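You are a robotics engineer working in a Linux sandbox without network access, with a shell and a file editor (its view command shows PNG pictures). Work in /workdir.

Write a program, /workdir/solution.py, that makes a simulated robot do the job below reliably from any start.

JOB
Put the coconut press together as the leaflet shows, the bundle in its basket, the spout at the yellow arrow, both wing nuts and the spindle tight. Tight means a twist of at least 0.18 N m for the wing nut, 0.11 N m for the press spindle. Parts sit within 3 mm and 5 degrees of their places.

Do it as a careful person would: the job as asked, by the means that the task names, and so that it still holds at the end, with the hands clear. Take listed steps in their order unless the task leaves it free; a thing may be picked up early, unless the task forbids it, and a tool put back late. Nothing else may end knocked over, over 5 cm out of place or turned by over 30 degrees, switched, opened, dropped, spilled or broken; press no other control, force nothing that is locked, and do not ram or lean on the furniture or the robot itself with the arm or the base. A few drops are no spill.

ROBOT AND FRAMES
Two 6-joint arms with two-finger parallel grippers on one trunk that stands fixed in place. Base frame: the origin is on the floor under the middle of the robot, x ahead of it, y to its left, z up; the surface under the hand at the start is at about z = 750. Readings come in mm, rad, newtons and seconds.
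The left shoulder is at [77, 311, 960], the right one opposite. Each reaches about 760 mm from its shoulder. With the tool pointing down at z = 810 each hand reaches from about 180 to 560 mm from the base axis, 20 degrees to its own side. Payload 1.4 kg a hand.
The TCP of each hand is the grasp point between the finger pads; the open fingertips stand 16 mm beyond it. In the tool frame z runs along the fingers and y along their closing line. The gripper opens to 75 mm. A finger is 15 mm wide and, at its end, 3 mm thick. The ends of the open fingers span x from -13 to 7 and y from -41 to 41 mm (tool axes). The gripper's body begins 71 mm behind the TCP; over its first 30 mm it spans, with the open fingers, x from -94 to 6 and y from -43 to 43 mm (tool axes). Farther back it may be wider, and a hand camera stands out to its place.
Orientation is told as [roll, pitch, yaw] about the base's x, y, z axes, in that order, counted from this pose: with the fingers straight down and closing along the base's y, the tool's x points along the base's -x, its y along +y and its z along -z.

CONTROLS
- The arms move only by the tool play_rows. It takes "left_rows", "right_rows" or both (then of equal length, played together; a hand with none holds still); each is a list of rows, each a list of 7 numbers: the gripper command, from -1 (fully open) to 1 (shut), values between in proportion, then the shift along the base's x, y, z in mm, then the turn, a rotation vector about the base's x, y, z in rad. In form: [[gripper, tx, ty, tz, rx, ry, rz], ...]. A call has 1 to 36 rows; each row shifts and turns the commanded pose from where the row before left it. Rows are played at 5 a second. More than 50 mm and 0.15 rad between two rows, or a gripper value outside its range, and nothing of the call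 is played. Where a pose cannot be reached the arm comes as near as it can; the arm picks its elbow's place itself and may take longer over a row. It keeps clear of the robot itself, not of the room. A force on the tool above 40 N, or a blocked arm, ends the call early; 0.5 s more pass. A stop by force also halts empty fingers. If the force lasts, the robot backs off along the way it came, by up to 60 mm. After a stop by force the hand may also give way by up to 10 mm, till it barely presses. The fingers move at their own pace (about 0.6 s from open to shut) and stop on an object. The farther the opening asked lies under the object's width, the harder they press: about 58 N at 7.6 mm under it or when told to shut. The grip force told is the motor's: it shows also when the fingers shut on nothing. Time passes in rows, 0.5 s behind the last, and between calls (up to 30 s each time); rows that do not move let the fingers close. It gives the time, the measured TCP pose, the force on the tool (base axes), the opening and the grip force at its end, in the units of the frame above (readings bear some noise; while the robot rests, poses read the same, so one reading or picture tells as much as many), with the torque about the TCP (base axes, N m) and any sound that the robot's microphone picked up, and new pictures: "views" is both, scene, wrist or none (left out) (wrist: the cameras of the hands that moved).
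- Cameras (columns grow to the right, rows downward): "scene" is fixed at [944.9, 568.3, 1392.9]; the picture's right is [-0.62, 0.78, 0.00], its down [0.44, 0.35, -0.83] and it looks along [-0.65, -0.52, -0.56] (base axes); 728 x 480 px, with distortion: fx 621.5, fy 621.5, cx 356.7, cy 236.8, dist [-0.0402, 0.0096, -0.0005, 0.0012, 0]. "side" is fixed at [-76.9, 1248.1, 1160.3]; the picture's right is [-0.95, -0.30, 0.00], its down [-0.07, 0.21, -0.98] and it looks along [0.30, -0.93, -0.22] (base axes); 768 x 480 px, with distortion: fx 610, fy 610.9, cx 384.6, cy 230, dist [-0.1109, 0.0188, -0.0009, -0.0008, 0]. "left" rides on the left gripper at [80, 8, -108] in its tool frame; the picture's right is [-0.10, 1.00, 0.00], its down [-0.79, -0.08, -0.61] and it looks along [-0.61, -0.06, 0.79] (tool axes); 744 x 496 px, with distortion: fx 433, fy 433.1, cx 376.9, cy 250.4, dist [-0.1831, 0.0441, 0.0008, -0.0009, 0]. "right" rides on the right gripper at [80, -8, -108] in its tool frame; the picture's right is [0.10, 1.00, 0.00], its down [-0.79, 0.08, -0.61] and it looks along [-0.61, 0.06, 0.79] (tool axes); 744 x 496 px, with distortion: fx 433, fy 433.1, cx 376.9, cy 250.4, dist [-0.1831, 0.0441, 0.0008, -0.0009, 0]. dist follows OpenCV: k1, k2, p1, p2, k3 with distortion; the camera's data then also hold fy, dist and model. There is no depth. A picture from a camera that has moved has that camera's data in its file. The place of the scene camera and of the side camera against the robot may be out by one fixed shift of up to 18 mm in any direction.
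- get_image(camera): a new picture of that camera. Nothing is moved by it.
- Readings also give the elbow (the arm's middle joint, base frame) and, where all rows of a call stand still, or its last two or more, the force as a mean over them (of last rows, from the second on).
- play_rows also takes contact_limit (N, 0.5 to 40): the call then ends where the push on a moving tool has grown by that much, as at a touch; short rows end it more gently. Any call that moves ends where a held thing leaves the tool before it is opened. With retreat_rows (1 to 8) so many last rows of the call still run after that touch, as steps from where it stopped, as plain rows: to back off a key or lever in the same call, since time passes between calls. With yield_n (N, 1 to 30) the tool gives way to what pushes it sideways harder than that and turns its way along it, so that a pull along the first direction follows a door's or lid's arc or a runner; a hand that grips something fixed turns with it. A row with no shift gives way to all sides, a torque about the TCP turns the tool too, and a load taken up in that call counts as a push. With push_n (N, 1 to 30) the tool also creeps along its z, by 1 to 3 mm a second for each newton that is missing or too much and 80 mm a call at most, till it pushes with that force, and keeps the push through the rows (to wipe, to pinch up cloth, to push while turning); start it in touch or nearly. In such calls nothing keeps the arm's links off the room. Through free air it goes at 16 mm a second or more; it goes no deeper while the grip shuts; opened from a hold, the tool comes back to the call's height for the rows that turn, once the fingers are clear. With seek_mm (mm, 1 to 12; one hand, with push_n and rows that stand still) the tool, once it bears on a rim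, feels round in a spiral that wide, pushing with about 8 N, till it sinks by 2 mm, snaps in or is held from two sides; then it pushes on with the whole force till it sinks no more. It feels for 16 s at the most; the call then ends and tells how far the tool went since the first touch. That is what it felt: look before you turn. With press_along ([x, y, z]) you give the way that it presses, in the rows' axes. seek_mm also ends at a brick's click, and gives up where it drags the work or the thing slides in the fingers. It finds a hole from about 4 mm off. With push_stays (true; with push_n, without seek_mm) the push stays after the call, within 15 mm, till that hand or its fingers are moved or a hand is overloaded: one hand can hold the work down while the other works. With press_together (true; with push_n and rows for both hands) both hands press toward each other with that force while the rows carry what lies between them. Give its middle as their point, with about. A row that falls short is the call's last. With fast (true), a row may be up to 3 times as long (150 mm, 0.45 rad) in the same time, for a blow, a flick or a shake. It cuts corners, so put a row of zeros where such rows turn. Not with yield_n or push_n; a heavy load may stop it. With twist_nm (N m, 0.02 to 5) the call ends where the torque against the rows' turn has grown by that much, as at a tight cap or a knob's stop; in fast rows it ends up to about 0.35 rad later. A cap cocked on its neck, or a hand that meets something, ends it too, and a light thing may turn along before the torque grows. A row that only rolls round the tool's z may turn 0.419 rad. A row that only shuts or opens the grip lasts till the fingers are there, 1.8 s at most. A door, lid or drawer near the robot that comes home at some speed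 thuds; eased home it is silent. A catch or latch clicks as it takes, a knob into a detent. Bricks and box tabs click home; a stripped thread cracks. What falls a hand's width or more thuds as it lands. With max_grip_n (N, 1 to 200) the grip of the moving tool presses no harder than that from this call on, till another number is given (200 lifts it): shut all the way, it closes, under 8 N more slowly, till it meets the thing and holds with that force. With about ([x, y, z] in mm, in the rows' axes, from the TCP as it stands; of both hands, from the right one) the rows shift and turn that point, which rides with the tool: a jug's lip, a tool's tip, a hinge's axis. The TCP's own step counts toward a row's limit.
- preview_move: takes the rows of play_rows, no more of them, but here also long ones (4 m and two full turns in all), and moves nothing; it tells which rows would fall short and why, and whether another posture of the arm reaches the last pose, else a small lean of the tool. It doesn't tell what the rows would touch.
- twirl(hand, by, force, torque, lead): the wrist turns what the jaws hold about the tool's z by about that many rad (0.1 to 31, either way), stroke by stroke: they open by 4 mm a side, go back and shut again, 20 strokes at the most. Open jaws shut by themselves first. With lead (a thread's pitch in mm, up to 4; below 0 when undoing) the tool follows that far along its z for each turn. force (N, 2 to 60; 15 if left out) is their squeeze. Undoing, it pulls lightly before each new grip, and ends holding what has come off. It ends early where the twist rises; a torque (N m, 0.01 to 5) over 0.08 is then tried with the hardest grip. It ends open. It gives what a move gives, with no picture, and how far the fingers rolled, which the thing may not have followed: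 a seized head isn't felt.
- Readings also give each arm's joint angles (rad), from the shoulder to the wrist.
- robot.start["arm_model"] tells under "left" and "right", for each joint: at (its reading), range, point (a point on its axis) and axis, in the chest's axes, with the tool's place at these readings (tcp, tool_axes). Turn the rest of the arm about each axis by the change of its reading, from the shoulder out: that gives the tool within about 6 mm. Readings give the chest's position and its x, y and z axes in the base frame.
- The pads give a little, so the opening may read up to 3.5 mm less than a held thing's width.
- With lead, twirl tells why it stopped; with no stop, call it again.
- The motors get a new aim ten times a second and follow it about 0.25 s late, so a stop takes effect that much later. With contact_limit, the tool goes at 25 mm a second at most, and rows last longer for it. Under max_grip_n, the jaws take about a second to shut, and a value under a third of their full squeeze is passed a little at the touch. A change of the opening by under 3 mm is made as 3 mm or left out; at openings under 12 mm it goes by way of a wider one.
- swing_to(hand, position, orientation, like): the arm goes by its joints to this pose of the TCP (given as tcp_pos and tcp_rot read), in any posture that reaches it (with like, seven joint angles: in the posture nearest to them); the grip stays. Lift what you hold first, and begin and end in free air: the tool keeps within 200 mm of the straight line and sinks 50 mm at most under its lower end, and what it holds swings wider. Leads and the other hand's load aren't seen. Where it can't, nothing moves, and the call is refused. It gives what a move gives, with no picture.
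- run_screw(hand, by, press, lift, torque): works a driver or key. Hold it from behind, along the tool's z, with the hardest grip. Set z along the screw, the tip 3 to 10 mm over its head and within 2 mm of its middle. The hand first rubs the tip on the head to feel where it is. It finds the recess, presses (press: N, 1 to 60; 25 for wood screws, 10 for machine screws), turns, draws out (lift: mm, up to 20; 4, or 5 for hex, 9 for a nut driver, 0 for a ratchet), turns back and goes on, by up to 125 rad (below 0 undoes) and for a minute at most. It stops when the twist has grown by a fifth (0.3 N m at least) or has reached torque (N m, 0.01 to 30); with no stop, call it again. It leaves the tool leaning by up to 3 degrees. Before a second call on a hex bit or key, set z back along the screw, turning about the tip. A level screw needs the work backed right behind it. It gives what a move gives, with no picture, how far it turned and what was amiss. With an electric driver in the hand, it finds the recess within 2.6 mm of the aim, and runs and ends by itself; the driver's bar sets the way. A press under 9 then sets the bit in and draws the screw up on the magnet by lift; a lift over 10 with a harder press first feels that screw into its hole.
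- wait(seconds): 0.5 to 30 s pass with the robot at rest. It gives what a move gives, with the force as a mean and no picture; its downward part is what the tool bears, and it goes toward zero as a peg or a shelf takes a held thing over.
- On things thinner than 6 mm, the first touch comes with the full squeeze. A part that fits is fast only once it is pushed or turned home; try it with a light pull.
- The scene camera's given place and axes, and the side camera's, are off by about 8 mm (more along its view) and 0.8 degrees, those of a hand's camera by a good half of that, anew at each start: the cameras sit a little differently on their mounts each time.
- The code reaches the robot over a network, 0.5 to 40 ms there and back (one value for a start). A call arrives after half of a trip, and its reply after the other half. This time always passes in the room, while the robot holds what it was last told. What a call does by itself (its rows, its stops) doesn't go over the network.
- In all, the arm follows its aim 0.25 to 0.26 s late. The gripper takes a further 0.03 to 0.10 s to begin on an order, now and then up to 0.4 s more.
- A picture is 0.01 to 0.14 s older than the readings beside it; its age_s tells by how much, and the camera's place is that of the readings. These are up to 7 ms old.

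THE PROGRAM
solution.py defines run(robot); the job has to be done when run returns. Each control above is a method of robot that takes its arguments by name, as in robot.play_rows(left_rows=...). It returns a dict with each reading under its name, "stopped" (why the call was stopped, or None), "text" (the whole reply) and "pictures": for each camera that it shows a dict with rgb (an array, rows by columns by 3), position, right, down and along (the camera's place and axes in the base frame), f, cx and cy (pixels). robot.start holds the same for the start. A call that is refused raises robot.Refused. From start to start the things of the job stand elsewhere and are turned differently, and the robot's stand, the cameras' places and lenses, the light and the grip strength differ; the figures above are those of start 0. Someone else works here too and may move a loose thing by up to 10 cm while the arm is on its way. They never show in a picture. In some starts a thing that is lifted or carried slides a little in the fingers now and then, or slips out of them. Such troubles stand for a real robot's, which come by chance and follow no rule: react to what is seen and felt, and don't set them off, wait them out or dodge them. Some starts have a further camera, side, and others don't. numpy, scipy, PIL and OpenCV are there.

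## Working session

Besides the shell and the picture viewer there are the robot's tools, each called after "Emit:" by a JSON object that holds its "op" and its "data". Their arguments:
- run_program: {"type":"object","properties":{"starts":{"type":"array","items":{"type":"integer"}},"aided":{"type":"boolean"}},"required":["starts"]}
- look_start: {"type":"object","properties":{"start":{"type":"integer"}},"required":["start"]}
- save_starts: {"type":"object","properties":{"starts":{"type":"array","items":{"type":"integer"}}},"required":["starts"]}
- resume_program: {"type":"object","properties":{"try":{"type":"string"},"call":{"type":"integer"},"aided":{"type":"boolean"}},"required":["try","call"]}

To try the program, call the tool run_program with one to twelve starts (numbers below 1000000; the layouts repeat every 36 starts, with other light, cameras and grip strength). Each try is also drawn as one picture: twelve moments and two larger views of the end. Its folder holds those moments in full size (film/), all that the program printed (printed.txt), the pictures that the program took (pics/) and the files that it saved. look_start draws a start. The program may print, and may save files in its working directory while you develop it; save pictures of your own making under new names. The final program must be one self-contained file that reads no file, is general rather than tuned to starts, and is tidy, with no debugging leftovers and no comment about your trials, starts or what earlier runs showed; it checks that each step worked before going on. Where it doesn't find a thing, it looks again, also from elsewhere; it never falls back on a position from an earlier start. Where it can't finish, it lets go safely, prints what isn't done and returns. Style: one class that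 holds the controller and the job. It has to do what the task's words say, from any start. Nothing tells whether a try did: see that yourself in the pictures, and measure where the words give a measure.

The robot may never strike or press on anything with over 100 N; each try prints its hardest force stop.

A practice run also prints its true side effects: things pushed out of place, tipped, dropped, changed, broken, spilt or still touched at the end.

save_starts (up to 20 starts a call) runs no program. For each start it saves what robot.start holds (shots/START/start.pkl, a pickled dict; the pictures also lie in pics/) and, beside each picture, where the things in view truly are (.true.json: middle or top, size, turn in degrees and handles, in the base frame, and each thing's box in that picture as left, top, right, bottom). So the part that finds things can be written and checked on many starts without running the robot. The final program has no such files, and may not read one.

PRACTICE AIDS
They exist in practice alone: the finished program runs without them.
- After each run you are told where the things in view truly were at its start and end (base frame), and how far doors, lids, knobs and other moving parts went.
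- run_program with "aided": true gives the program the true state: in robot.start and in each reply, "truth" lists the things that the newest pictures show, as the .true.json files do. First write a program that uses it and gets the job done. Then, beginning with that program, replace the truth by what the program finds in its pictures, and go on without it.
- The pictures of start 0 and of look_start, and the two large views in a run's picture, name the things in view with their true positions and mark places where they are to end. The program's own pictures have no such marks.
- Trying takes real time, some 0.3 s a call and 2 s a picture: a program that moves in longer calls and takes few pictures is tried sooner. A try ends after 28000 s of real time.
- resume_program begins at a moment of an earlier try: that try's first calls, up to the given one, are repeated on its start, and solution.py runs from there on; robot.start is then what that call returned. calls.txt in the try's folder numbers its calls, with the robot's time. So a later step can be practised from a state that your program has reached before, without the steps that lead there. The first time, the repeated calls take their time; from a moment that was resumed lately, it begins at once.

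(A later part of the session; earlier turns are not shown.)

```bash
cd /workdir; cat src/c_hand.py src/d_parts.py
```

```text
# ---------------------------------------------------------------- the hand

FINGER_FRONT = [(6.6, 24.94, -61.4), (6.6, 24.85, -54.4), (6.6, 8.52, -15.4), (6.6, 6.76, -9.4), (6.6, 5.07, .6),
                (6.6, 3.67, 8.6), (6.6, 2.3, 15.1)]
FINGER_BACK = [(-2.6, 0, 15.6), (-7.8, -.15, 10.6), (-17.1, 0, .6), (-44.3, 1.8, -29.4), (-52.2, 2.4, -37.4)]
FINGER_END = [(6.1, 2.2, 15.1), (6.1, .6, 15.1)]
FINGER_CUTS = [(16, -3, 2.8), (-15, -31.5, 8.6), (-38, -53, 18.4), (-54, -94, 25.3), (-71, -94, 25.3)]  # z, back, thick


def finger(side):
    cuts = [[(x, side * y, z) for x in (7, back) for y in (0, thick)] for z, back, thick in FINGER_CUTS]
    return shape([hull(a + b, 'black') for a, b in zip(cuts, cuts[1:])])


FINGERS = {side: finger(side) for side in (1, -1)}
PALM = shape([block((-94, 7), (-44, 44), (-90, -62), 'black'), block((-92, -60), (-17, 17), (-114, -90), 'black'),
              drum(30, -200, -90, 'black', at=pose([-44, 0, 0]))])


def hand_bodies(tool, opening):
    return [(tool, PALM)] + [(tool @ pose([0, side * opening / 2, 0]), FINGERS[side]) for side in (1, -1)]


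def finger_edges(view, mount, opening):
    """The outlines of a hand's fingers in its own camera, with their rates for a step of the camera's mount."""
    lines = np.array([pair for chain in (FINGER_FRONT, FINGER_BACK, FINGER_END) for pair in zip(chain, chain[1:])])
    points, tangents = along_lines(lines + [0, opening / 2, 0], 1.5)
    points, tangents = np.vstack([points, points * [1, -1, 1]]), np.vstack([-tangents, tangents * [1, -1, 1]])
    edges = project_edges(view, mount, pose(mount[:3, 3]), points - mount[:3, 3], tangents)
    edges.rates = -edges.rates
    edges.paint = np.full(len(points), 'black')
    edges.outline = edges.weight = edges.trust = np.ones(len(points))
    return subset(edges, in_picture(view, edges.pixels) & (edges.pixels[:, 1] < .85 * view.size[1]))


def hand_balls(opening):
    """Middles (tool frame) and radii of balls that cover the hand with its camera and wrist, with a margin."""
    cuts = between(FINGER_CUTS, [0, .2, .45, .7, 1, 1.4, 1.8, 2.3, 2.7])
    balls = [(x, side * (opening / 2 + y), z, (16 - z) / 16) for z, back, thick in cuts for side in (1, -1)
             for x in np.linspace(7, back, 2 + int(-back / 13)) for y in (0, thick)]
    balls += [(x, y, -73, 21) for x in (-4, -30, -56, -82) for y in np.linspace(-1, 1, 5) * max(32, opening / 2 + 12)]
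    balls += [(-44, 0, z, 37) for z in (-105, -135, -166, -195)] + [(x, 0, -118, 16) for x in (5, 25, 45, 65)]
    balls = np.array(balls + [(89, 0, -120, 32)], float)
    return balls[:, :3], balls[:, 3]


# ---------------------------------------------------------------- the arm

DOWN = np.diag([-1., 1., -1.])
UPPER_ARM, FOREARM, WRIST_LINK, WRIST_TO_TCP = 264., np.array([245., 0, 60]), 74.05, np.array([-43.95, 0, -166.3])
STRAIGHT = np.arctan2(FOREARM[2], FOREARM[0])
LOWEST = np.array([-2.2, -1.2, STRAIGHT + .25, -1.5, .35, -2.03])
HIGHEST = np.array([1.7, 2., 3., 1.5, 2.8, 2.03])
FRICTION = np.array([3., 9., 8., 5., 6.5, 5.5]) / 1000  # rad by which each joint trails its aim
STIFFNESS = np.array([80., 80., 80., 40., 12., 10.])  # N m per rad
LINK_MASSES = [(1, 1.47, (0, 0, 132)), (2, .98, (122, 0, 30)), (3, .47, (50, 0, -44)), (4, .4, (0, 0, 0)),
               (5, .55, (-3, 0, -85))]
LINK_SHAPES = {1: shape([drum(40, -30, 300, 'black')]), 2: shape([block((0, 280), (-36, 36), (20, 95), 'black')]),
               3: shape([block((0, 95), (-32, 32), (-106, 30), 'black')])}
LINK_BALLS = {2: [(x, 0, 60) for x in (0, 60, 120, 180, 245)], 3: [(62, 0, -74), (55, 0, -15)]}
CAMERA = shape([ball(22, (89, 0, -120), 'black'), block((-20, 80), (-10, 10), (-126, -110), 'black')])
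HAND_SPACE = shape([block((-115, 125), (-75, 75), (-230, -40), 'black')])
TRUNK = shape([block((-60, 162), (-432, 432), (790, 862), 'black'), drum(45, 860, 1700, 'black', at=pose([-25, 0, 0]))]
              + [drum(52, 860, 1000, 'black', at=pose([60, y, 0])) for y in (300, -300)])


def shoulder(side):
    return np.array([60., 300 * side, 960])


def joint_axes(side):
    return np.array([-side * Z, Y, Y, Y, side * X, side * Z])


def link_poses(side, q):
    """The frames behind the six joints and that of the tool, for one posture or many."""
    q = np.asarray(q) - np.array([0, 0, 1, 1, 1, 0]) * np.pi / 2
    places = [shoulder(side), 20 * X, UPPER_ARM * Z, FOREARM, -WRIST_LINK * Z, 0 * Z]
    frames = [np.eye(4)]
    for joint, (place, axis) in enumerate(zip(places, joint_axes(side))):
        frames.append(frames[-1] @ pose(place, turn(q[..., joint, None] * axis)))
    return frames[1:] + [frames[-1] @ pose(WRIST_TO_TCP, DOWN)]


def tool_pose(side, q):
    return link_poses(side, q)[-1]


def posture(side, T):
    """The joint angles for tool poses; beyond reach, the elbow is given as overstretched."""
    axes = T[..., :3, :3] @ DOWN
    wrist = T[..., :3, 3] - axes @ WRIST_TO_TCP - shoulder(side)
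    bearing = np.arctan2(wrist[..., 1], wrist[..., 0])
    c, s = np.cos(bearing)[..., None], np.sin(bearing)[..., None]
    ahead, across = c * axes[..., 0, :] + s * axes[..., 1, :], c * axes[..., 1, :] - s * axes[..., 0, :]
    pitch = np.arctan2(ahead[..., 2], axes[..., 2, 2])
    x = np.hypot(wrist[..., 0], wrist[..., 1]) - 20 + WRIST_LINK * np.sin(pitch)
    z = wrist[..., 2] + WRIST_LINK * np.cos(pitch)
    fore = norm(FOREARM)
    elbow = np.arccos(np.clip((x * x + z * z - UPPER_ARM ** 2 - fore ** 2) / (2 * UPPER_ARM * fore), -1, 1))
    lean = np.arctan2(x, z) - np.arctan2(fore * np.sin(elbow), UPPER_ARM + fore * np.cos(elbow))
    return np.stack([-side * bearing, lean, elbow + STRAIGHT, pitch - lean - elbow - STRAIGHT + np.pi,
                     np.pi / 2 - side * np.arcsin(np.clip(across[..., 2], -1, 1)),
                     side * np.arctan2(across[..., 0], across[..., 1])], -1)


def leeway(q):
    """How far (rad) a posture is from the nearest joint limit."""
    return np.minimum(q - LOWEST, HIGHEST - q).min(-1)


def arm_statics(side, q):
    """The step of the tool per turn of each joint (a row each), and the torque (N m) of the arm's weight on it."""
    frames = np.stack(link_poses(side, q), -3)
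    joints, tcp = frames[..., :6, :3, 3], frames[..., 6:, :3, 3]
    axes = np.einsum('...jab,jb->...ja', frames[..., :6, :3, :3], joint_axes(side))
    torque = sum((np.arange(6) <= link) * np.cross(axes, frames[..., [link], :3, :] @ [*at, 1] - joints)[..., 2] * mass
                 for link, mass, at in LINK_MASSES)
    return np.concatenate([np.cross(axes, tcp - joints), axes], -1), torque * -9.81e-3


def told_tool(reply, hand):
    return pose(reply[hand + '_tcp_pos'], Rotation.from_euler('xyz', reply[hand + '_tcp_rot']).as_matrix() @ DOWN)


# ---------------------------------------------------------------- the things (origin: middle of the underside)

TABLE, BOARD = 750., 8.
ROD_X, ROD_TOP, BASE_TOP, TUBE_LENGTH, BEAM_HEIGHT, BUSH_TOP, BAR_HEIGHT = 85.2, 161., 14., 114., 18., 23.7, 70.
ALONG_X, ALONG_Y = spun(Y * np.pi / 2), spun(-X * np.pi / 2)
RODS = pose([[ROD_X, 0, 0], [-ROD_X, 0, 0]])
FLAT = np.array([1., 1, 0, 0, 0, 1])


def part(solids, ways=1, mass=0., holds=(), leans=((0, 0),), freedom=np.ones(6), rough=.15, creases=.5, match=.36,
         squeeze=60., level=TABLE + .75 * BOARD):
    """A shape that looks the same in so many ways about z (0: in all), and may rest at these leans about x and y.

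    Each hold is a point between the pads, the closing line, the width there and its worth."""
    body = shape(solids, ways=ways, mass=mass, freedom=freedom, rough=rough, creases=creases, match=match,
                 squeeze=squeeze, level=level, holds=holds, grips=None, sketches=None,
                 marked=any(hasattr(solid, 'telltale') for solid in solids))
    rests = spun(np.radians([(*lean, 0) for lean in leans]))
    body.rests = raised(rests, -carry(rests, body.skin)[..., 2].min(1) * np.any(leans, 1))
    return body


def columns(rows, names):
    return Record(**dict(zip(names.split(), map(np.array, zip(*rows)))))


def grips_of(body):
    """The tool poses, in a part's frame, from which the fingers can take it."""
    if body.grips is None:
        found = []
        for point, closing, width, worth in body.holds:
            level = spun(turn_onto(Y, unit(np.array(closing, float)))) @ spun(np.outer(circle(30), Y))
            axes = np.vstack([level, level @ about_z(np.pi)])
            if body.ways == 0 or point[1] > 45:
                axes = (about_z(circle(24))[:, None] @ pose(point) @ axes).reshape(-1, 4, 4)
            else:
                axes = pose(point) @ axes
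            opening = min(width + (14 if width < 10 else 20), 75)
            for pad, firmness in (((1.5, 0, 10.5), .8), ((-1.5, 0, 3), 1.)):
                tools = axes @ pose(-np.array(pad))
                middles, radii = hand_balls(opening)
                free = clearance([(np.eye(4), body)], carry(tools, middles), radii) > 1.5
                found += [(T, width, opening, worth * firmness) for T in tools[free]]
        body.grips = columns(found, 'tool width opening worth')
    return body.grips


def about_pads(vector):
    return pose(7 * Z, turn(vector)) @ pose(-7 * Z)


def slanted(grips, slant):
    """The grips with their closing lines askew; a thing so taken lays itself against the pads."""
    return Record(**{**vars(grips), 'tool': grips.tool @ about_pads(slant)}, slant=np.tile(slant, (len(grips.tool), 1)))


def distrust(body, grip):
    """Lowers the worth of a grip that has failed, and of those like it."""
    change = body.grips.tool - grip.tool
    body.grips.worth[(norm(change[:, :3, 3], axis=1) < 12) & (norm(change[:, :3, 2], axis=1) < .45)] *= .5


BASE = part([block((-105, 105), (-75, 75), (3.5, BASE_TOP), 'green', 1.5),
             telltale(hull([(x, y, z) for x, y in ((0, -73.5), (12.4, -62), (-12.4, -62)) for z in (13, 14.2)], 'brass'))]
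            + [drum(5, 12, ROD_TOP - 1, 'steel', at=rod) for rod in RODS]
            + [drum(5, ROD_TOP - 1, ROD_TOP, 'steel', top=4, at=rod) for rod in RODS]
            + [drum(3.3, low, high, 'steel', top=top, at=pin) for pin in about_z(circle(4)) @ pose([46.1, 46.1, 0])
               for low, high, top in ((14, 20.2, None), (20.2, 22.7, .5))], freedom=FLAT, match=.33,
            level=TABLE, holds=[((x, 0, 112), Y, 10, 1.) for x in (ROD_X, -ROD_X)])
PAN = part([drum(60.4, 1, 2, 'steel'), drum(60.4, 2, 24, 'steel', bore=59.2, top=63.9),
            drum(45, 2, 9, 'steel', top=43.1),
            telltale(drum(5.8, -89, -61, 'steel', bore=4.8, at=pose(9 * Z) @ ALONG_Y))],
           mass=.15, holds=[((0, 59.2, 10.5), Y - .2 * Z, 4, 1.), ((0, 59.6, 13.5), Y - .25 * Z, 4, .7)])
BASKET = part([drum(48.5, 3, 72, 'steel', bore=47.3)] + [drum(49.7, z, z + 6, 'steel', bore=46.5) for z in (0, 69)],
              ways=0, mass=.15, holds=[((0, 48, 66), Y, 3.3, 1.)], leans=[(0, 0), (90, 0)], rough=.22, creases=.35)
BUNDLE = part([drum(21, 0, 6, 'pale', top=27.3), drum(27.3, 6, 44.5, 'pale'), drum(27.3, 44.5, 49, 'pale', top=22),
               telltale(drum(8.5, 50, 51, 'red', bore=5.8))], ways=0, mass=.08, leans=[(0, 0), (90, 0)],
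              holds=[((0, 0, 40), Y, 55, 1.), ((0, 0, 43), Y, 55, .6)], rough=1., creases=0., match=.27, squeeze=15.)
PLATE = part([drum(45, 1.5, 6, 'steel'), drum(15.7, 6, 11, 'steel', top=12), drum(12, 11, 50, 'steel'),
              drum(12, 50, 51, 'steel', top=11)], ways=0, mass=.2, holds=[((0, 0, 39), Y, 24, 1.)],
             leans=[(0, 0), (55, 0)])
TUBE = part([drum(9.8, 0, TUBE_LENGTH, 'black', bore=5.9)], ways=0, mass=.05, leans=[(0, 0), (90, 0)], match=.45,
            holds=[((0, 0, 102), Y, 19.6, 1.), ((0, 0, 84), Y, 19.6, 1.)])
BEAM = part([block((-105, 105), (-16, 16), (0, BEAM_HEIGHT), 'green', 1.),
             telltale(drum(14.1, BEAM_HEIGHT, BUSH_TOP, 'brass', bore=9.8))]
            + [drum(5.75, -.1, BEAM_HEIGHT + .1, 'black', at=rod) for rod in RODS], ways=2, mass=.3,
            holds=[((x, 0, 10), Y, 32, 1 - abs(x) / 60) for x in (0, 25, -25)] + [((30, 0, 9), Z, 18, .3)],
            leans=[(0, 0), (90, 0)])
WING = ((9, 1), (16.5, 4.6), (25, 14.2), (23.6, 23), (14.4, 22.9), (9, 11.6))
NUT = part([drum(10.1, 0, 12.8, 'brass', bore=6)]
           + [telltale(hull([(side * x, y, z) for x, z in WING for y in (-1.8, 1.8)], 'brass')) for side in (1, -1)],
           ways=2, mass=.03, match=.4, leans=[(0, 0), (35, 0), (0, 35), (90, 0), (127, 0)],
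           holds=[((0, 0, 9), Y, 20, 1.), ((0, 0, 16), X, 49.5, .6)]
           + [((0, y, 6.4), Z, 12.8, .5) for y in (7.5, -7.5)])
SPINDLE = part([drum(7.8, 0, 58, 'steel'), drum(12, 58, 79.5, 'steel'),
                drum(4.9, -43, 43, 'steel', at=pose(BAR_HEIGHT * Z) @ ALONG_X)]
               + [telltale(ball(9.2, (x, 0, BAR_HEIGHT), 'red')) for x in (48, -48)],
               ways=2, mass=.2, leans=[(86, 0), (0, 0)],
               holds=[((0, 0, BAR_HEIGHT), Y, 24, 1.)] + [((x, 0, BAR_HEIGHT), Z, 9.8, .6) for x in (25, -25)]
               + [((0, 0, z), X, 15.6, worth) for z, worth in ((41, .9), (33, .6), (23, .4), (12, .3))])
TRAY = part([block((-155, 155), (-135, 135), (1.5, BOARD), 'pale', 1.)], ways=2, freedom=FLAT, rough=1.5, creases=0.,
            level=TABLE)
SOCKET = part([drum(16, 0, 30, 'pale', bore=8.6)], ways=0, freedom=FLAT, rough=.4, level=TABLE + BOARD)
THINGS = {'base': BASE, 'first board': TRAY, 'second board': TRAY, 'pan': PAN, 'basket': BASKET, 'bundle': BUNDLE,
          'plate': PLATE, 'first tube': TUBE, 'second tube': TUBE, 'beam': BEAM, 'spindle': SPINDLE,
          'first nut': NUT, 'second nut': NUT, 'socket': SOCKET}

# Space to keep out of: all that may stand on the bench before it has been surveyed; the leaflet and what lies beyond
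# the bench's ends, counted from between the boards; the peg on which a tube stands.
UNSURVEYED = shape([block((170, 1000), (-900, 900), (TABLE, TABLE + 220), 'pale')]
                   + [block((-300, 1000), (560 * side, 900 * side), (TABLE, 1600), 'pale') for side in (1, -1)])
SURROUNDINGS = shape([hull([(x, y, z) for x, z in ((214, 0), (420, 0), (350, 270)) for y in (-280, 280)], 'pale')]
                     + [block((-700, 700), ends, (0, 900), 'pale') for ends in ((-900, -635), (720, 900))])
PEG = shape([drum(6, 0, 22, 'steel')])


def guides_of(body):
    """The points of a part that have to meet their places when it is fitted."""
    return RODS[:, :3, 3] if body is BEAM else np.zeros((1, 3))


def threaded(body, pitch, opening, catch, holds):
    """Adds a thread, and grips about the axis with the hand at several leans and slants.

    Each hold is a height, the width there, its worth and the hand's bearings in degrees. On the round hub the fingers
    may slide as far as the bearing catch, where they meet the wings or the bar: that is the grip's play."""
    found = [(pose(height * Z, Rotation.from_euler('ZXY', [bearing + half, slant, -lean]).as_matrix() @ DOWN)
              @ pose([-1.5, 0, -10.5]), width, opening, worth * (.4 if slant else 1),
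              (bearing - np.radians(catch)) * (width < 30))
             for height, width, worth, bearings in holds for bearing in np.radians(bearings) for half in (0, np.pi)
             for lean, slant in [*product((.2, .4, .6, .72, .82, .95), [0]), *product((.4, .6, .8), (-.2, .2))]]
    body.pitch, body.twists = pitch, columns(found, 'tool width opening worth play')


threaded(NUT, 1.5, 62, -35, [(9.5, 20, 1., [0]), (9.5, 20, .8, [-15, 15]), (9.5, 20, .5, [-28, 28]),
                             (16, 49.5, .9, [90]), (16, 49.5, .7, [83, 97])])
threaded(SPINDLE, 3., 40, -55, [(BAR_HEIGHT + 5, 24, 1., np.arange(-45, 46, 15)),
                                (BAR_HEIGHT + 11, 24, .4, [70, 90, 110])])


def job_step(name, x, z, hovers, within, slack=(2.5, 2.5), lean=.07, drop=0., tight=0., torque=0.):
    """A part, where it comes to rest on the base, the heights over that at which it is lined up, and how closely.

    In its place it may be seen off by slack (mm sideways and upward) and lean (rad). If the fingers cannot follow
    it all the way, it is let go higher by drop, and the heights count from there.
    A threaded part then runs down to the height tight, and is turned till the hand feels this torque (N m)."""
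    ways = THINGS[name].ways if THINGS[name].ways and not torque else 12
    return Record(name=name, seats=pose([x, 0, z]) @ about_z(circle(ways)), hovers=hovers, within=within, slack=slack,
                  lean=lean, drop=drop, tight=tight, torque=torque)


STEPS = [job_step('pan', 0, 15, [12], .8), job_step('basket', 0, 18.7, [24], .8, (3, 3.5)),
         job_step('bundle', 0, 25, [62, 0], 1., (5, 9), lean=.3, drop=11), job_step('plate', 0, 76, [21], .7, (3, 4)),
         job_step('first tube', ROD_X, 14.5, [150.5], .5, (4.5, 6)),
         job_step('second tube', -ROD_X, 14.5, [150.5], .5, (4.5, 6)),
         job_step('beam', 0, 128.7, [36.3], .6, (3, 4)),
         job_step('first nut', ROD_X, 155.5, [9.5], .5, lean=.25, tight=147, torque=.42),
         job_step('second nut', -ROD_X, 155.5, [9.5], .5, lean=.25, tight=147, torque=.42),
         job_step('spindle', 0, 150, [7], .6, lean=.15, tight=131, torque=.36)]
```

```bash
cd /workdir; cat src/h_look.py src/i_grasp.py
```

```text
    # ------------------------------------------------------------ looking

    def picture(self, arm):
        view = prepare(self.robot.get_image(camera=arm.name)['pictures'][arm.name], arm)
        if not arm.mounted and arm.load is None:
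            self.find_mount(view)
        return view

    def find_mount(self, view):
        """Finds how a camera sits on its hand from the outlines of the fingers."""
        camera = view.arm.camera
        mount, rates = camera.T, np.eye(len(self.spread))[camera.slot]
        for reach in (None, None, 4):
            gone = step_between(camera.T, mount)
            fit = match_edges(view, finger_edges(view, mount, view.arm.opening), np.diag(sigmas(5.5, .006) ** 2),
                              -gone, reach)
            mount = nudged(mount, fit.step)
        if fit.match > .65:
            self.learn(rates, fit.information / 3, (fit.vector + fit.information @ gone) / 3,
                       np.diag(sigmas(.15, .001) ** 2))
            view.arm.mounted = True

    def blinds(self, arm, but=()):
        """All that may hide something from a hand's camera."""
        return self.bodies(but) + self.arm_bodies(self.other(arm)) + hand_bodies(self.place(arm), arm.opening)

    def track(self, view, thing, new=False):
        """Corrects the belief by a thing's edges. Tells whether it is there, or None if the picture cannot show it."""
        camera, T, body = self.place(view.arm.camera), self.place(thing), thing.shape
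        rates = self.rates_against(thing, view.arm.camera)
        sight = (T - camera)[:3, 3]
        noise = body.rough ** 2 * block_diag(np.eye(3) + np.outer(sight, sight) * 2 / body.radius ** 2,
                                             np.eye(3) * 2 / body.radius ** 2)
        spread = rates @ self.spread @ rates.T + noise
        scope = FIRST_SCOPE if new else spread + np.diag(sigmas(1.2, .5 / body.radius) ** 2)
        blinds = self.blinds(view.arm, [thing])
        fit = fit_shape(view, camera, T, body, scope, blinds) if norm(sight) < 650 else None
        if fit is None or (fit.margin < 0 and fit.shown < .6):
            return None
        if fit.margin < 0:
            thing.credit -= .35 * fit.shown * (thing.parent is None)
            return False
        step = step_between(T, fit.T)
        if step @ np.linalg.solve(np.eye(6) + fit.information @ spread, fit.information @ step) > 30:
            expected = fit_shape(view, camera, T, body, spread / 9, blinds)
            if expected and expected.match > .82 * fit.match:
                fit, noise = expected, 4 * noise
            elif thing.seated or (fit.shown < 1 and not new):
                return None
            else:
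                self.doubt(thing, norm(step[:3]), norm(step[3:]))
        self.learn(rates, fit.information, fit.vector, noise)
        thing.credit = min(1., thing.credit + 2 * fit.shown * fit.margin)
        thing.last = carry(self.place(thing), body.middle)
        return True

    def refit(self, view, thing, guesses, deviations, least):
        """Tries these poses for a thing and moves it to the one that matches best; tells whether any matches."""
        before, best, found = thing.T, least, thing.T
        for count, guess in enumerate(guesses):
            thing.T = guess
            fit = fit_shape(view, self.place(view.arm.camera), self.place(thing), thing.shape,
                            np.diag(deviations ** 2) * (1 + count % 3), self.blinds(view.arm, [thing]))
            if fit and fit.margin * fit.shown > best + .05 * (count > 0):
                best, found = fit.margin * fit.shown, inverse(self.place(thing.parent)) @ fit.T
            if best > least + .2:
                break
        step = step_between(before, found) * thing.shape.freedom
        thing.T = nudged(before, step) if norm(step[:3]) > 3 or norm(step[3:]) > .1 else before
        return best > least

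    def find_heading(self, view, thing):
        """Turns a thing about its axis to where the picture shows its telltale, if that is not where it was."""
        camera, T, body = self.place(view.arm.camera), self.place(thing), thing.shape
        scope, blinds = np.diag(sigmas(2, .02) ** 2), self.blinds(view.arm, [thing])
        scope[3:, 3:] += np.outer(T[:3, 2], T[:3, 2]) * .1 ** 2
        best, heading = .45, 0.
        for angle in circle(24)[:24 // body.ways]:
            fit = fit_shape(view, camera, T @ about_z(angle), body, scope, blinds)
            merit = fit.telltale if fit and fit.match > body.match else 0
            if angle == 0 and fit and fit.match > body.match:
                merit = .25 + max(merit, np.mean([*fit.votes[fit.edges.telltale]] + [.5] * 10))
            if merit > best:
                best, heading = merit, yaw_of(inverse(T) @ fit.T)
            if angle == 0 and merit > .6:
                break
        if abs(heading) > .03:
            thing.T = thing.T @ about_z(heading)
            self.doubt(thing, 0, min(abs(heading), .15) * np.abs(thing.T[:3, 2]))

    def look(self, arm, things, turned=None):
        """Takes a picture with a hand's camera and tells for each of the things whether it is where it should be."""
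        view = self.picture(arm)
        if turned and turned.shape.ways:
            self.find_heading(view, turned)
        return [self.track(view, thing) for thing in things]

    def look_at(self, arm, thing, **options):
        """Like look, for one thing that may have shifted a little; its neighbours tell where the camera is."""
        self.doubt(thing, 3, .05)
        neighbours = [other for other in self.known([thing]) if other.parent is not thing]
        return self.look(arm, neighbours + [thing], **options)[-1]

    def viewpoint(self, arm, points, away, but=(), bonus=lambda rays: -rays[:, 2], shun=()):
        """A posture from which the hand's camera sees the points from about that far, or None."""
        points, mount = np.reshape(points, (-1, 3)), arm.camera.T
        axes = Rotation.random(9000, self.dice).as_matrix()
        rays = axes @ mount[:3, :3] @ unit(np.array([0, -.27, 1]))
        ranges = away * self.dice.uniform(.9, 1.5, len(axes)) ** 2
        eyes = points.mean(0) - ranges[:, None] * rays
        q = self.posture_for(arm, pose(eyes - axes @ mount[:3, 3], axes))
        merit = bonus(rays) - np.abs(np.log(ranges / away)) - .12 * norm(q - arm.q, axis=1) - .2 * axes[:, 2, 2]
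        fit = np.flatnonzero((leeway(q) > .1) & (np.abs(q[:, 4] - np.pi / 2) < .9) & (rays[:, 2] < 0))
        fit = fit[np.argsort(-merit[fit])][:400]
        bodies = self.obstacles(arm) + list(shun)
        fit = fit[self.room(arm, q[fit], bodies) > 25] if len(fit) else fit
        for point in points:
            toward = eyes[fit] - point
            merit[fit] -= 2 / len(points) * (cast(self.obstacles(arm, but), point, unit(toward))[0] < ranges[fit])
        return q[fit[np.argmax(merit[fit])]] if len(fit) else None

    def nearer_arm(self, point):
        """The empty hand that is nearer to a point."""
        return min(self.arms, key=lambda arm: (arm.load is not None, norm(point - shoulder(arm.side))))

    def scan(self, arm):
        """Takes a picture and searches it for the things that are not known."""
        view = self.picture(arm)
        for thing in self.known():
            self.track(view, thing)
        camera = self.place(arm.camera)
        blinds = self.blinds(arm, [thing for thing in self.known() if thing.shape.level == TABLE])
        maps, sightings = chart(view, camera, blinds), []
        shot = Record(arm=arm, picture=view.picture, reply=self.reply, camera=camera)
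        for body in {id(thing.shape): thing.shape for thing in self.things.values() if thing.credit <= 0}.values():
            for T, merit in search(view, camera, maps, body, self.dice):
                fit = merit > .4 and fit_shape(view, camera, T, body, FIRST_SCOPE, blinds)
                if fit and fit.margin > 0 and (fit.telltale > .22 or not body.marked):
                    merit += fit.margin * min(fit.shown, .8 * fit.edges.weight.sum() / body.radius)
                    merit -= .1 * has_fallen(body, T) + .05 * max(fit.surprise - 2, 0)
                    sightings.append(Record(shot=shot, shape=body, T=T, middle=carry(T, body.middle), merit=merit))
        return sightings

    def recall(self, shot):
        """Goes back to the readings of an earlier picture, and gives that picture."""
        self.read(shot.reply)
        return prepare(shot.picture, shot.arm)

    def is_vacant(self, thing, T):
        """Whether the thing could be at this pose: within the arms' range, and not inside something else."""
        body, middle = thing.shape, carry(T, thing.shape.middle)
        others = [(self.place(other), other.shape) for other in self.known([thing]) if other.parent is not thing
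                  and other.parent not in self.arms and (other.shape.level == TABLE) == (body.level == TABLE)]
        return (min(norm((middle - shoulder(side))[:2]) for side in (1, -1)) < 760
                and clearance([(B, b) for B, b in self.bounds if b is SURROUNDINGS], middle[None]) > 0
                and clearance(others, carry(T, body.skin)) > -6
                and all(norm((carry(B, b.middle) - middle)[:2]) > .7 * (b.half[1] + body.half[1]) for B, b in others))

    def identify(self, sightings, things, least):
        """Takes for each unknown thing the best sighting that the other pictures bear out."""
        now, shots = self.reply, {id(sighting.shot): sighting.shot for sighting in sightings}

        def support(one):
            return one.merit + .2 * max([0] + [other.merit for other in sightings if other.shape is one.shape
                                               and other.shot is not one.shot and norm(other.middle - one.middle) < 20])

        for one, thing in product(sorted(sightings, key=support, reverse=True), things):
            if one.shape is thing.shape and thing.credit <= 0 and support(one) >= least:
                view, last = self.recall(one.shot), thing.last
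                change = self.place(view.arm.camera) @ inverse(one.shot.camera)
                T = nudged(one.T, FLAT * step_between(one.T, change @ one.T))
                if self.is_vacant(thing, T):
                    self.assume(thing, T, sigmas([40, 40, 4], [.12, .12, .3]) * thing.shape.freedom + sigmas(.1, .001))
                    thing.credit = .5 if self.track(view, thing, new=True) else 0.
                    for shot in shots.values():
                        if thing.credit > 0 and shot is not one.shot:
                            self.track(self.recall(shot), thing)
                    thing.last = thing.last if thing.credit > 0 else last
                one.merit = -1
        self.read(now)

    def find_press(self):
        """Searches for the base about where it was, as the parts on it hide too much for a search at large."""
        for _ in range(8):
            spot = self.place(self.base)[:3, 3] + self.dice.normal(size=3) * 30
            arm = self.nearer_arm(spot)
            self.go_and_see(arm, spot, 330, self.press_parts())
            view, steps = self.picture(arm), self.dice.normal(size=(40, 6)) * np.linspace(0, sigmas(50, .4) * FLAT, 40)
            if self.refit(view, self.base, nudged(self.base.T, steps), sigmas([9, 9, 2], [.01, .01, .08]), .15):
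                self.doubt(self.base, 10, .1)
                self.base.credit = .5 if self.track(view, self.base) else 0.
            if self.base.credit > 0:
                return

    def find(self, thing):
        """Searches for a thing that is not known: where it was last, round about, and all over the bench."""
        sightings = []
        if thing is self.base and thing.credit <= 0 and len(self.press_parts()) > 1:
            self.find_press()
        for count in range(24):
            if thing.credit > 0:
                return
            spot = carry(self.bench, self.dice.uniform(-1, 1, 3) * [160, 520, 0])
            if thing.last is not None and (count < 6 or count % 3 == 0):
                spot[:2] = thing.last[:2] + self.dice.normal(size=2) * min(25 * count, 120)
            arm = self.nearer_arm(spot)
            if self.go_and_see(arm, spot + 20 * Z, 300):
                sightings += self.scan(arm)
                self.identify(sightings, self.things.values(), max(.5, .8 - .05 * count))
        if thing.credit <= 0:
            raise RuntimeError(f'the {thing.name} is nowhere to be seen')

    def survey(self):
        """Looks over the whole bench from above with both hands, and finds all that is on it."""
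        sightings = []
        for arm in self.arms:
            self.park(arm)
        for arm in self.arms:
            for q in (PARKED, *SURVEY):
                self.travel(arm, q)
                sightings += self.scan(arm)
            self.park(arm)
        boards = [thing for thing in self.things.values() if thing.shape is TRAY]
        self.identify(sightings, [self.base] + boards, .6)
        for board in boards:
            self.find(board)
        right, left = sorted((self.place(board)[:3, 3] for board in boards), key=lambda point: point[1])
        self.bench = pose((left + right) / 2, turn(turn_onto(Y, unit(left - right)) * Z))
        self.bounds = [(self.bench, SURROUNDINGS)]
        self.identify(sightings, self.things.values(), .58)
        for thing in self.things.values():
            if thing.credit < 1 and thing.shape is not SOCKET:
                self.inspect(thing)
        self.bounds += [(self.place(thing), PEG) for thing in self.known() if thing.shape is TUBE]

    def go_and_see(self, arm, point, away, but=()):
        """Brings an empty hand's camera to where it sees a point; tells whether there is such a place."""
        self.park(self.other(arm))
        q = self.viewpoint(arm, point, away, but)
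        if q is not None:
            arm.grip = 75.
            self.travel(arm, q)
        return q is not None

    def inspect(self, thing):
        """Takes a close look at a thing; one that is not where it was is searched for."""
        for _ in range(9):
            self.find(thing)
            middle = carry(self.place(thing), thing.shape.middle)
            arm = self.nearer_arm(middle)
            self.go_and_see(arm, middle, 170 + thing.shape.radius, [thing])
            there = self.look_at(arm, thing, turned=thing)
            if there:
                return
            if there is not None:
                self.lose(thing)
        raise RuntimeError(f'the {thing.name} cannot be made out')

    # ------------------------------------------------------------ taking and putting down

    def merits(self, arm, thing, poses, grips, rise, widest=RELEASE, back=APPROACH, grace=0.):
        """How well (0 to 1) the arm could hold the thing at each pose by each grip, lift it and draw back from it."""
        tools = (poses[:, None] @ grips.tool).reshape(-1, 4, 4)
        openings = np.tile(np.minimum(grips.opening, widest), len(poses))
        bodies, merit, least = self.bodies([thing]), 1. * (tools[:, 2, 2] < .6), .3 - grace
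        stages = [(lift, 0) for lift in np.linspace(rise, 0, int(rise / 25) + 2)] + [(0, back), (0, back / 2)] * (back > 0)
        for with_room, (lift, back), opening in product((False, True), stages, np.unique(openings)):
            rows = np.flatnonzero((merit > 0) & (openings == opening))
            for some in np.array_split(rows, len(rows) // 1000 + 1) if len(rows) else ():
                q = self.posture_for(arm, raised(tools[some], lift) @ pose(-back * Z))
                ease = ramp(self.room(arm, q, bodies, opening), least, 4) if with_room else ramp(leeway(q), .03, .3)
                merit[some] = np.minimum(merit[some], ease)
        return (merit * ramp(-tools[:, 2, 2], -.6, 1.)).reshape(len(poses), len(grips.tool))

    def spare_places(self, thing, count=80):
        """Poses in which the thing could be put down on a free part of a board; one that lies need not stand yet."""
        body, boards = thing.shape, [self.place(board) for board in self.things.values() if board.shape is TRAY]
        rests, now = body.rests[:1], self.place(thing)
        if has_fallen(body, now):
            rests, count = body.rests[poise(body, body.rests) > poise(body, now) - .3], 3 * count
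        spots = self.dice.uniform(-1, 1, (5 * count, 3)) * (TRAY.half - body.half[0] - 8) * [1, 1, 0] + BOARD * Z
        poses = np.array(boards)[self.dice.integers(len(boards), size=len(spots))] @ pose(spots)
        rests = self.dice.choice((rests[:, None] @ about_z(circle(body.ways or 12))).reshape(-1, 4, 4), len(spots))
        rests = pose(-carry(rests, [body.middle])[:, 0] * [1, 1, 0]) @ rests
        poses = poses @ about_z(self.dice.uniform(0, 2 * np.pi, len(spots))) @ rests
        others = [(T, other) for T, other in self.bodies([thing]) + self.bounds if other is not TRAY]
        return poses[clearance(others, carry(poses, body.skin)) > 15][:count]

    def best_plan(self, thing, taking, goals, rise, enough):
        """The arm and the grip for the thing, and where to put it down first if no grip serves both ends.

        taking tells how well each arm can take it by each grip."""
        grips = grips_of(thing.shape)

        def best(arm, merit, count, poses, rise):
            rows = np.argsort(-merit * self.dice.uniform(.3, 1, len(merit)))[:np.clip(np.count_nonzero(merit), 1, count)]
            both = merit[rows] * self.merits(arm, thing, poses, subset(grips, rows), rise)
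            return both.max(1), rows[both.argmax(1)]

        plans = [Record(merit=merit, arm=arm, row=row, stopover=None) for arm, merits in zip(self.arms, taking)
                 for merit, row in zip(*best(arm, merits, 500, goals, rise))]
        if max(plan.merit for plan in plans) < enough:
            places = self.spare_places(thing)
            onward = np.max([best(arm, self.merits(arm, thing, goals, grips, rise).max(0) * grips.worth, 120, places,
                                  LIFT)[0] for arm in self.arms], 0)
            hope = .02 * (1.1 + poise(thing.shape, places))
            plans += [Record(merit=.5 * min(merit, onward[k] + hope[k] * merit ** .3), arm=arm, row=row, stopover=places[k])
                      for arm, merits in zip(self.arms, taking)
                      for k, (merit, row) in enumerate(zip(*best(arm, merits, 60, places, LIFT)))]
        return max(plans, key=lambda plan: plan.merit)

    def plan_grip(self, thing, goals, rise, lift, enough):
        """How to take the thing, or None; if no plain grip will do, with less room or with the hand askew."""
        here, best = self.place(thing)[None], Record(merit=0.)
        for grace, slant in ((0, SLANTS[0]), *product([2.5], SLANTS)):
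            grips = slanted(grips_of(thing.shape), slant)
            taking = grips.worth * [self.merits(arm, thing, here, grips, lift, 75, grace=grace)[0] for arm in self.arms]
            if taking.max() > best.merit:
                plan = self.best_plan(thing, taking, goals, rise, enough)
                plan.grip = subset(grips, plan.row)
                best = max(best, plan, key=lambda plan: plan.merit)
            if best.merit > .015 or (taking.max() > .05 and best.merit > 0):
                break
        return best if best.merit > 0 else None

    def still_there(self, arm, thing, T):
        """Looks whether the thing is still at this pose."""
        if self.look_at(arm, thing) is False:
            self.lose(thing)
        step = step_between(T, self.place(thing))
        return thing.credit > 0 and norm(step[:3]) < 10 and norm(step[3:]) < .25

    def take(self, arm, thing, grip):
        """Shuts the hand on the thing; tells whether it has it."""
        self.park(self.other(arm))
        planned, arm.grip = self.place(thing), grip.opening
        if self.travel(arm, self.posture_for(arm, planned @ grip.tool @ pose(-APPROACH * Z))):
            distrust(thing.shape, grip)
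            return False
        if not self.still_there(arm, thing, planned):
            return False
        self.glide(arm, self.place(thing) @ grip.tool)
        self.doubt(thing, 1, .02)
        there = self.look(arm, [thing])[0] is not False
        if there and self.miss(arm, self.place(thing) @ grip.tool) > 2.5:
            self.glide(arm, self.place(thing) @ grip.tool)
        if there and self.miss(arm, self.place(thing) @ grip.tool) < 7:
            self.set_grip(arm, 0, 4, max_grip_n=thing.shape.squeeze)
            if max(grip.width - 6, .3 * grip.width) < arm.opening < grip.opening - 9:
                self.attach(thing, arm)
                thing.T = about_pads(grip.slant) @ thing.T
                arm.held, arm.hold = min(arm.opening, grip.width), grip
                return True
        self.draw_back(arm, grip.opening)
        distrust(thing.shape, grip)
        return False

    def check_load(self, arm):
        """Looks how the load sits in the fingers."""
        thing, view = arm.load, self.picture(arm)
        swivels = np.vstack([np.outer([0, -1, -.5], arm.hold.slant), self.dice.normal(size=(20, 3)) * [.2, .5, .2]])
        self.refit(view, thing, about_pads(swivels) @ thing.T, sigmas(3, .08), .05)
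        self.doubt(thing, 2, .06)
        self.track(view, thing)

    def draw_back(self, arm, opening):
        self.set_grip(arm, opening)
        self.glide(arm, self.place(arm) @ pose(-APPROACH * Z))

    def let_go(self, arm, parent=None):
        """Eases the arm off, opens the hand and draws it back."""
        thing = arm.load
        self.play(arm, np.tile(arm.q + np.clip(arm.aim - arm.q, -FRICTION / 2, FRICTION / 2), (2, 1)))
        self.attach(thing, parent)
        self.draw_back(arm, min(arm.hold.opening, RELEASE))
        self.doubt(thing, 1.5, .03)

    def held_merits(self, arm, poses, rise):
        """The merits of the present grip for bringing the load to each of these poses."""
        grip = Record(tool=inverse(arm.load.T)[None], opening=np.array([arm.hold.opening]))
        return self.merits(arm, arm.load, poses, grip, rise, grace=3.3)[:, 0]

    def bring(self, arm, T):
        """Carries the load to this pose; tells whether it got there."""
        cut = self.travel(arm, np.clip(self.posture_for(arm, T @ inverse(arm.load.T)), LOWEST, HIGHEST))
        self.check_load(arm)
        return cut is None

    def put_down(self, arm, T=None):
        """Sets the load down on a board: at this pose if the grip allows it, or else wherever it does."""
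        thing = arm.load
        self.park(self.other(arm))
        for count in range(4):
            if T is None or count > 1 or self.held_merits(arm, T[None], LIFT)[0] <= 0:
                places = self.spare_places(thing, 200)
                T = places[self.held_merits(arm, places, LIFT).argmax()]
            if self.bring(arm, raised(T, LIFT)):
                self.glide(arm, raised(T, -3.) @ inverse(thing.T), .25)
                break
        else:
            height = carry(self.place(thing), thing.shape.skin)[:, 2].min() - TABLE
            self.glide(arm, raised(self.place(arm), -height), .1, contact_limit=8)
        self.let_go(arm)
        self.doubt(thing, 3, .1)
        self.look(arm, [thing])

    def park(self, arm):
        if norm(arm.q - PARKED) > .15:
            self.travel(arm, PARKED)

    def fetch(self, thing, seats, rise):
        """Gets the thing into a hand that can bring it to one of these seats on the base; gives the arm and the seat."""
        enough = .1
        for _ in range(10):
            arm = thing.parent
            if arm not in self.arms:
                self.inspect(thing)
                lift = rise if thing.parent is self.base else LIFT
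                plan = self.plan_grip(thing, self.place(self.base) @ seats, rise, lift, enough)
                if plan is None:
                    self.lose(thing)
                    raise InterruptedError
                arm = plan.arm
                if not self.take(arm, thing, plan.grip):
                    continue
                self.glide(arm, raised(self.place(arm), lift))
                self.check_load(arm)
                if plan.stopover is not None:
                    self.put_down(arm, plan.stopover)
                    enough /= 5
                    continue
            merits = self.held_merits(arm, self.place(self.base) @ seats, rise)
            if merits.max() > 0:
                return arm, seats[merits.argmax()]
            distrust(thing.shape, arm.hold)
            self.put_down(arm)
        raise RuntimeError(f'the {thing.name} could not be picked up')
```

```bash
cd /workdir; cat src/j_fit.py src/k_screw.py src/l_job.py
```

```text
    # ------------------------------------------------------------ fitting parts

    def press_parts(self):
        return [self.base] + [thing for thing in self.known() if thing.parent is self.base]

    def watch(self, arm, points, sweep):
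        """Brings the other hand's camera to where it sees these points from the side, clear of these tool poses."""
        watcher, own = self.other(arm), unit(points.mean(0) - self.place(arm.camera)[:3, 3])
        shun = [(T, HAND_SPACE) for T in sweep]
        q = self.viewpoint(watcher, points, 190 + .5 * norm(np.ptp(points, axis=0)), self.press_parts() + [arm.load],
                           lambda rays: -1.5 * (rays @ own) ** 2 - 2 * (rays[:, 2] + .45) ** 2, shun)
        if q is not None:
            watcher.grip = 75.
            self.travel(watcher, q)

    def look_twice(self, arm, shift, rotation):
        """Looks with both cameras at the press and at the load, which may have slid by about so much."""
        self.doubt(arm.load, shift, rotation)
        self.doubt(self.base, .3, .003)
        seen = [self.look(viewer, self.press_parts() + [arm.load], arm.load) for viewer in (arm, self.other(arm))]
        if seen[0][0] is False and not seen[1][0] and self.base.credit < .6:
            raise InterruptedError
        if not (seen[0][-1] or seen[1][-1]):
            self.check_load(arm)

    def hover(self, arm, seat, height, within):
        """Holds the load this high over its seat, as both cameras see it; tells whether the grip allows that."""
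        for _ in range(5):
            self.look_twice(arm, .4, .01)
            if not self.can_seat(arm, seat):
                return False
            target = raised(self.place(self.base) @ seat, height) @ inverse(arm.load.T)
            miss = self.miss(arm, target)
            if miss > 4:
                self.glide(arm, raised(target, min(miss / 2, 8)), .3)
                self.glide(arm, target, .3)
            self.arrive(arm, target, -Z, within, 6)
            if miss < 2.5:
                break
        return True

    def can_seat(self, arm, seat):
        return arm.load is not None and self.held_merits(arm, (self.place(self.base) @ seat)[None], LIFT)[0] > 0

    def offset(self, thing, seat):
        """How far the thing is from a seat on the base: sideways, and upward."""
        T = inverse(self.place(self.base) @ seat) @ self.place(thing)
        return np.array([norm(T[:2, 3]), T[2, 3]])

    def lower(self, arm, by, pace):
        """Goes straight on down with the same lead of the aim."""
        self.drive(arm, self.line(arm, raised(self.place(arm), -by)), pace, arm.aim - arm.q)

    def shake(self, arm, seat, height):
        """Eases off a load that has caught at this height over its seat, and jiggles it about the right line."""
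        shifts = self.dice.normal(size=(8, 3)) * np.linspace([4, 4, 0], 0, 8) + np.outer(height + np.linspace(3, -4, 8), Z)
        tools = pose(shifts) @ self.place(self.base) @ seat @ inverse(arm.load.T)
        self.drive(arm, np.clip(self.posture_for(arm, tools), LOWEST, HIGHEST), .15)

    def sink(self, arm, seat, top):
        """Lowers the load from this height; it goes on pressing only if the load has gone in."""
        self.lower(arm, min(top + 4, 16), .1)
        before = np.inf
        for _ in range(6 if top > 20 else 2):
            height = self.offset(arm.load, seat)[1]
            if not 1.3 < height < max(top - 7, 4):
                return
            if height > max(4, .5 * before):
                self.shake(arm, seat, height)
            self.lower(arm, self.offset(arm.load, seat)[1] + 4, .3 if height > 30 else .2)
            before = height

    def set_in(self, arm, seat, step):
        """Lines the load up and lowers it; lets go if it has gone home, and else lifts it again."""
        thing = arm.load
        if all(self.hover(arm, seat, height, step.within) for height in step.hovers) and not step.drop:
            self.sink(arm, seat, step.hovers[-1])
            self.look_twice(arm, 1.5, .03)
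        if all(self.offset(thing, seat) < step.slack):
            self.let_go(arm, self.base)
            thing.T = raised(thing.T, -step.drop)
            for viewer in self.arms:
                self.look(viewer, self.press_parts(), thing)
        else:
            self.glide(arm, raised(self.place(arm), step.hovers[0] + 14 - self.offset(thing, seat)[1]))

    def sits(self, step):
        """Whether a step's part is believed to be in its place."""
        thing = self.things[step.name]
        return (thing.parent is self.base and all(self.offset(thing, step.seats[0]) - .8 < step.slack)
                and lean_of(thing.T) < step.lean
                and (thing.shape.ways != 1 or abs(yaw_of(thing.T)) < (.08 if thing.seated else .04)))

    def fit(self, step):
        """Puts a step's part in its place."""
        thing, rise = self.things[step.name], step.hovers[0] + 14
        arm, seat = self.fetch(thing, raised(step.seats, step.drop), rise)
        goal = self.place(self.base) @ seat
        if self.bring(arm, raised(goal, rise)):
            self.watch(arm, carry(raised(goal, rise - 18), guides_of(thing.shape)),
                       raised(goal, np.linspace(0, rise, 3)) @ inverse(thing.T))
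            for _ in range(4):
                if self.can_seat(arm, seat):
                    self.set_in(arm, seat, step)
            if self.can_seat(arm, seat):
                distrust(thing.shape, arm.hold)
                self.put_down(arm)

    # ------------------------------------------------------------ screwing

    def upright(self, thing):
        T = self.place(thing)
        return pose(T[:3, 3]) @ about_z(yaw_of(T))

    def plan_stroke(self, arm, thing, T, loose=True):
        """The grip from which the arm can turn a part at this pose farthest, and how far.

        Unless the part is sure to be loose, a grip's play counts for little, and the tips of the wings are shunned."""
        grips, angles = thing.shape.twists, np.arange(30) * .13
        grips = subset(grips, np.abs(grips.tool[:, 2, 1]) < (.1 if loose else 1))
        merit = self.merits(arm, thing, T @ about_z(-angles), grips, STROKE_LIFT, back=0, grace=3.3)
        merit = np.minimum.accumulate(merit * (merit > .27)) ** .2 * grips.worth
        if not loose:
            merit *= np.where(angles[:, None] > grips.play, 1, .15) * np.where(grips.width < 30, 1, .25)
        best = merit.sum(0).argmax()
        return Record(grip=subset(grips, best), angle=max(angles * (merit[:, best] > 0)), merit=merit[:, best].sum())

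    def arc(self, arm, thing, tool, start, end):
        """The postures in which the tool goes round the part's axis, from one angle to another."""
        axis = self.upright(thing)
        angles = np.linspace(start, end, int(abs(end - start) / .06) + 2)
        q = self.posture_for(arm, axis @ about_z(angles) @ inverse(axis) @ tool)
        return np.clip(q[leeway(q) >= min(.02, leeway(q).max())], LOWEST, HIGHEST)

    def turned_since(self, arm, T):
        """The angle by which the tool has gone clockwise since it had this pose."""
        return 2 - wrapped(yaw_of(self.place(arm) @ inverse(T)) + 2)

    def regrip(self, arm, thing, grip):
        """Takes the open hand back round the part and shuts it there; tells whether it has the part as planned."""
        now, planned = self.place(arm), self.upright(thing)
        above, arm.grip = raised(planned @ grip.tool, STROKE_LIFT), grip.opening
        if norm((now - above)[:3, 3]) > 40:
            if self.travel(arm, self.posture_for(arm, above)):
                return False
        else:
            back = self.arc(arm, thing, above, -self.turned_since(arm, above), 0)
            self.drive(arm, np.vstack([self.line(arm, raised(now, above[2, 3] - now[2, 3])), back]), .16, spin=2.5)
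        self.doubt(thing, [.1, .1, .4], [.005, .005, .1])
        self.doubt(self.base, .3, .003)
        seen = self.look(arm, [self.base, self.things['beam'], thing], thing)[-1]
        thing.credit -= 0 if seen else .3
        if min(thing.credit, self.base.credit) <= 0:
            raise InterruptedError
        if not seen or abs(yaw_of(inverse(planned) @ self.upright(thing))) > .2:
            return False
        self.glide(arm, self.upright(thing) @ grip.tool, .3, spin=1)
        self.set_grip(arm, 0, max_grip_n=200)
        return -4 < arm.opening - grip.width < 3

    def torque_on(self, arm, thing):
        """The twist (N m) with which the part resists the hand."""
        force, torque = (np.array(self.reply[arm.name + name]) for name in ('_ft_force', '_wrist_torque'))
        return torque[2] + np.cross((self.place(arm) - self.place(thing))[:3, 3], force)[2] / 1000

    def tighten(self, arm, thing, angle, torque):
        """Turns on in small steps, by this angle at most; tells whether the part came to resist with this torque."""
        felt, tight = [0.], False
        for q in self.arc(arm, thing, self.place(arm), 0, -angle)[1:]:
            if tight or (len(felt) > 5 and max(felt) < .12) or self.play(arm, np.tile(q, (2, 1))):
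                break
            felt.append(self.torque_on(arm, thing))
            tight = max(np.mean(felt[-2:]), .75 * felt[-1]) > torque
        self.play(arm, np.linspace(arm.aim, arm.q, 3)[1:])
        return tight

    def stroke(self, arm, thing, angle, loose, torque):
        """Turns the part in the fingers clockwise, slowly when it is nearly down; tells whether it got tight."""
        start = self.place(arm)
        cut = self.drive(arm, self.arc(arm, thing, raised(start, -1.5), 0, -angle), spin=2.2 if loose else .9,
                         twist_nm=.25 if loose else .14)
        tight = ('torque' in str(cut) or self.torque_on(arm, thing) > .22) and self.tighten(
            arm, thing, np.clip(angle - self.turned_since(arm, start) + .1, .2, 1.), torque)
        turned = self.turned_since(arm, start)
        thing.T = raised(thing.T, -turned / (2 * np.pi) * thing.shape.pitch) @ about_z(-turned)
        return tight

    def screw(self, step):
        """Runs a part down its thread stroke by stroke; tells whether it got tight where it should."""
        thing, loose = self.things[step.name], True
        arm = max(self.arms, key=lambda arm: sum(self.plan_stroke(arm, thing, T).angle
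                                                 for T in self.upright(thing) @ about_z(circle(8)[:4])))
        for _ in range(70):
            loose = loose and thing.T[2, 3] > step.tight + 1.2 + .6 * thing.shape.pitch
            plan = self.plan_stroke(arm, thing, self.upright(thing), loose)
            if plan.merit < 1.3:
                spare = self.plan_stroke(self.other(arm), thing, self.upright(thing), loose)
                if spare.merit > 1.5 * plan.merit:
                    self.draw_back(arm, plan.grip.opening)
                    arm, plan = self.other(arm), spare
            if plan.angle == 0:
                return False
            self.park(self.other(arm))
            tight = self.regrip(arm, thing, plan.grip) and self.stroke(arm, thing, plan.angle, loose, step.torque)
            self.set_grip(arm, plan.grip.opening)
            if tight and thing.T[2, 3] < step.tight + 2 * thing.shape.pitch:
                self.draw_back(arm, plan.grip.opening)
                return True
        return False

    # ------------------------------------------------------------ the steps in their order

    def better_place_for_base(self):
        """Where to slide the base, along the line of its rods, if one is too far off to have a nut turned on it."""
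        poses = self.place(self.base) @ pose(np.outer(sorted(np.arange(-130, 131, 5), key=abs), X))
        rods = carry(poses, RODS[:, :3, 3])
        reach = np.min([norm((rods - shoulder(arm.side))[..., :2], axis=-1) for arm in self.arms], 0).max(1)
        free = clearance(self.bodies(self.press_parts()), carry(poses, BASE.skin))
        goal = poses[np.argmin(np.maximum(reach, SCREWING_REACH) + 1000 * (free < min(4, free[0])))]
        return goal if reach[0] > SCREWING_REACH + 25 and norm((goal - poses[0])[:3, 3]) > 28 else None

    def pull_base_near(self):
        self.find(self.base)
        goal = self.better_place_for_base()
        if goal is None or any(arm.load for arm in self.arms):
            return
        plan = self.plan_grip(self.base, goal[None], 0, 0, 0)
        if plan and self.take(plan.arm, self.base, plan.grip):
            for _ in range(2):
                left = (goal - self.place(self.base))[:3, 3] * [1, 1, 0]
                if norm(left) > 6:
                    self.glide(plan.arm, pose(left + 10 * unit(left) + 22 * Z) @ self.place(plan.arm), .25)
            self.let_go(plan.arm)
            T = self.place(self.base)
            self.assume(self.base, pose([*T[:2, 3], TABLE]) @ about_z(yaw_of(T)), sigmas([6, 6, .1], [.001, .001, .1]))
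            self.inspect(self.base)

    def look_in_seat(self, step):
        """Looks at a part that is on the press, or that was lost over its seat and may have fallen into it."""
        thing = self.things[step.name]
        middle = carry(self.place(self.base) @ step.seats[0], thing.shape.middle)
        if thing.parent is None and thing.last is not None and norm((thing.last - middle)[:2]) < 20:
            if thing.credit <= 0:
                self.assume(thing, step.seats[0], sigmas(3, .05), self.base)
            self.attach(thing, self.base)
        if thing.parent is self.base:
            thing.credit = 1.
            self.inspect(thing)

    def do_step(self, step):
        thing = self.things[step.name]
        for _ in range(7):
            with suppress(InterruptedError, self.robot.Refused):
                thing.seated = False
                self.pull_base_near()
                self.look_in_seat(step)
                if not self.sits(step):
                    self.fit(step)
                thing.seated = self.sits(step)
                if thing.seated and (not step.torque or self.screw(step)):
                    return
        raise RuntimeError(f'the {thing.name} does not ' + ('get tight' if self.sits(step) else 'go into its place'))

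    def stand_clear(self):
        for arm in self.arms * 2:
            with suppress(InterruptedError, self.robot.Refused):
                if arm.load:
                    self.put_down(arm)
                self.park(arm)

    def run(self):
        done = []
        try:
            self.survey()
            for step in STEPS:
                self.do_step(step)
                done.append(step.name)
            self.inspect(self.base)
        except (RuntimeError, self.robot.Refused) as trouble:
            print(f'Stopped because {trouble}.')
        undone = [step.name for step in STEPS if not (step.name in done and self.sits(step))]
        print('Not done: ' + ', '.join(undone) + '.' if undone else 'The press is together and tight.')
        self.stand_clear()


def run(robot):
    PressJob(robot).run()
```

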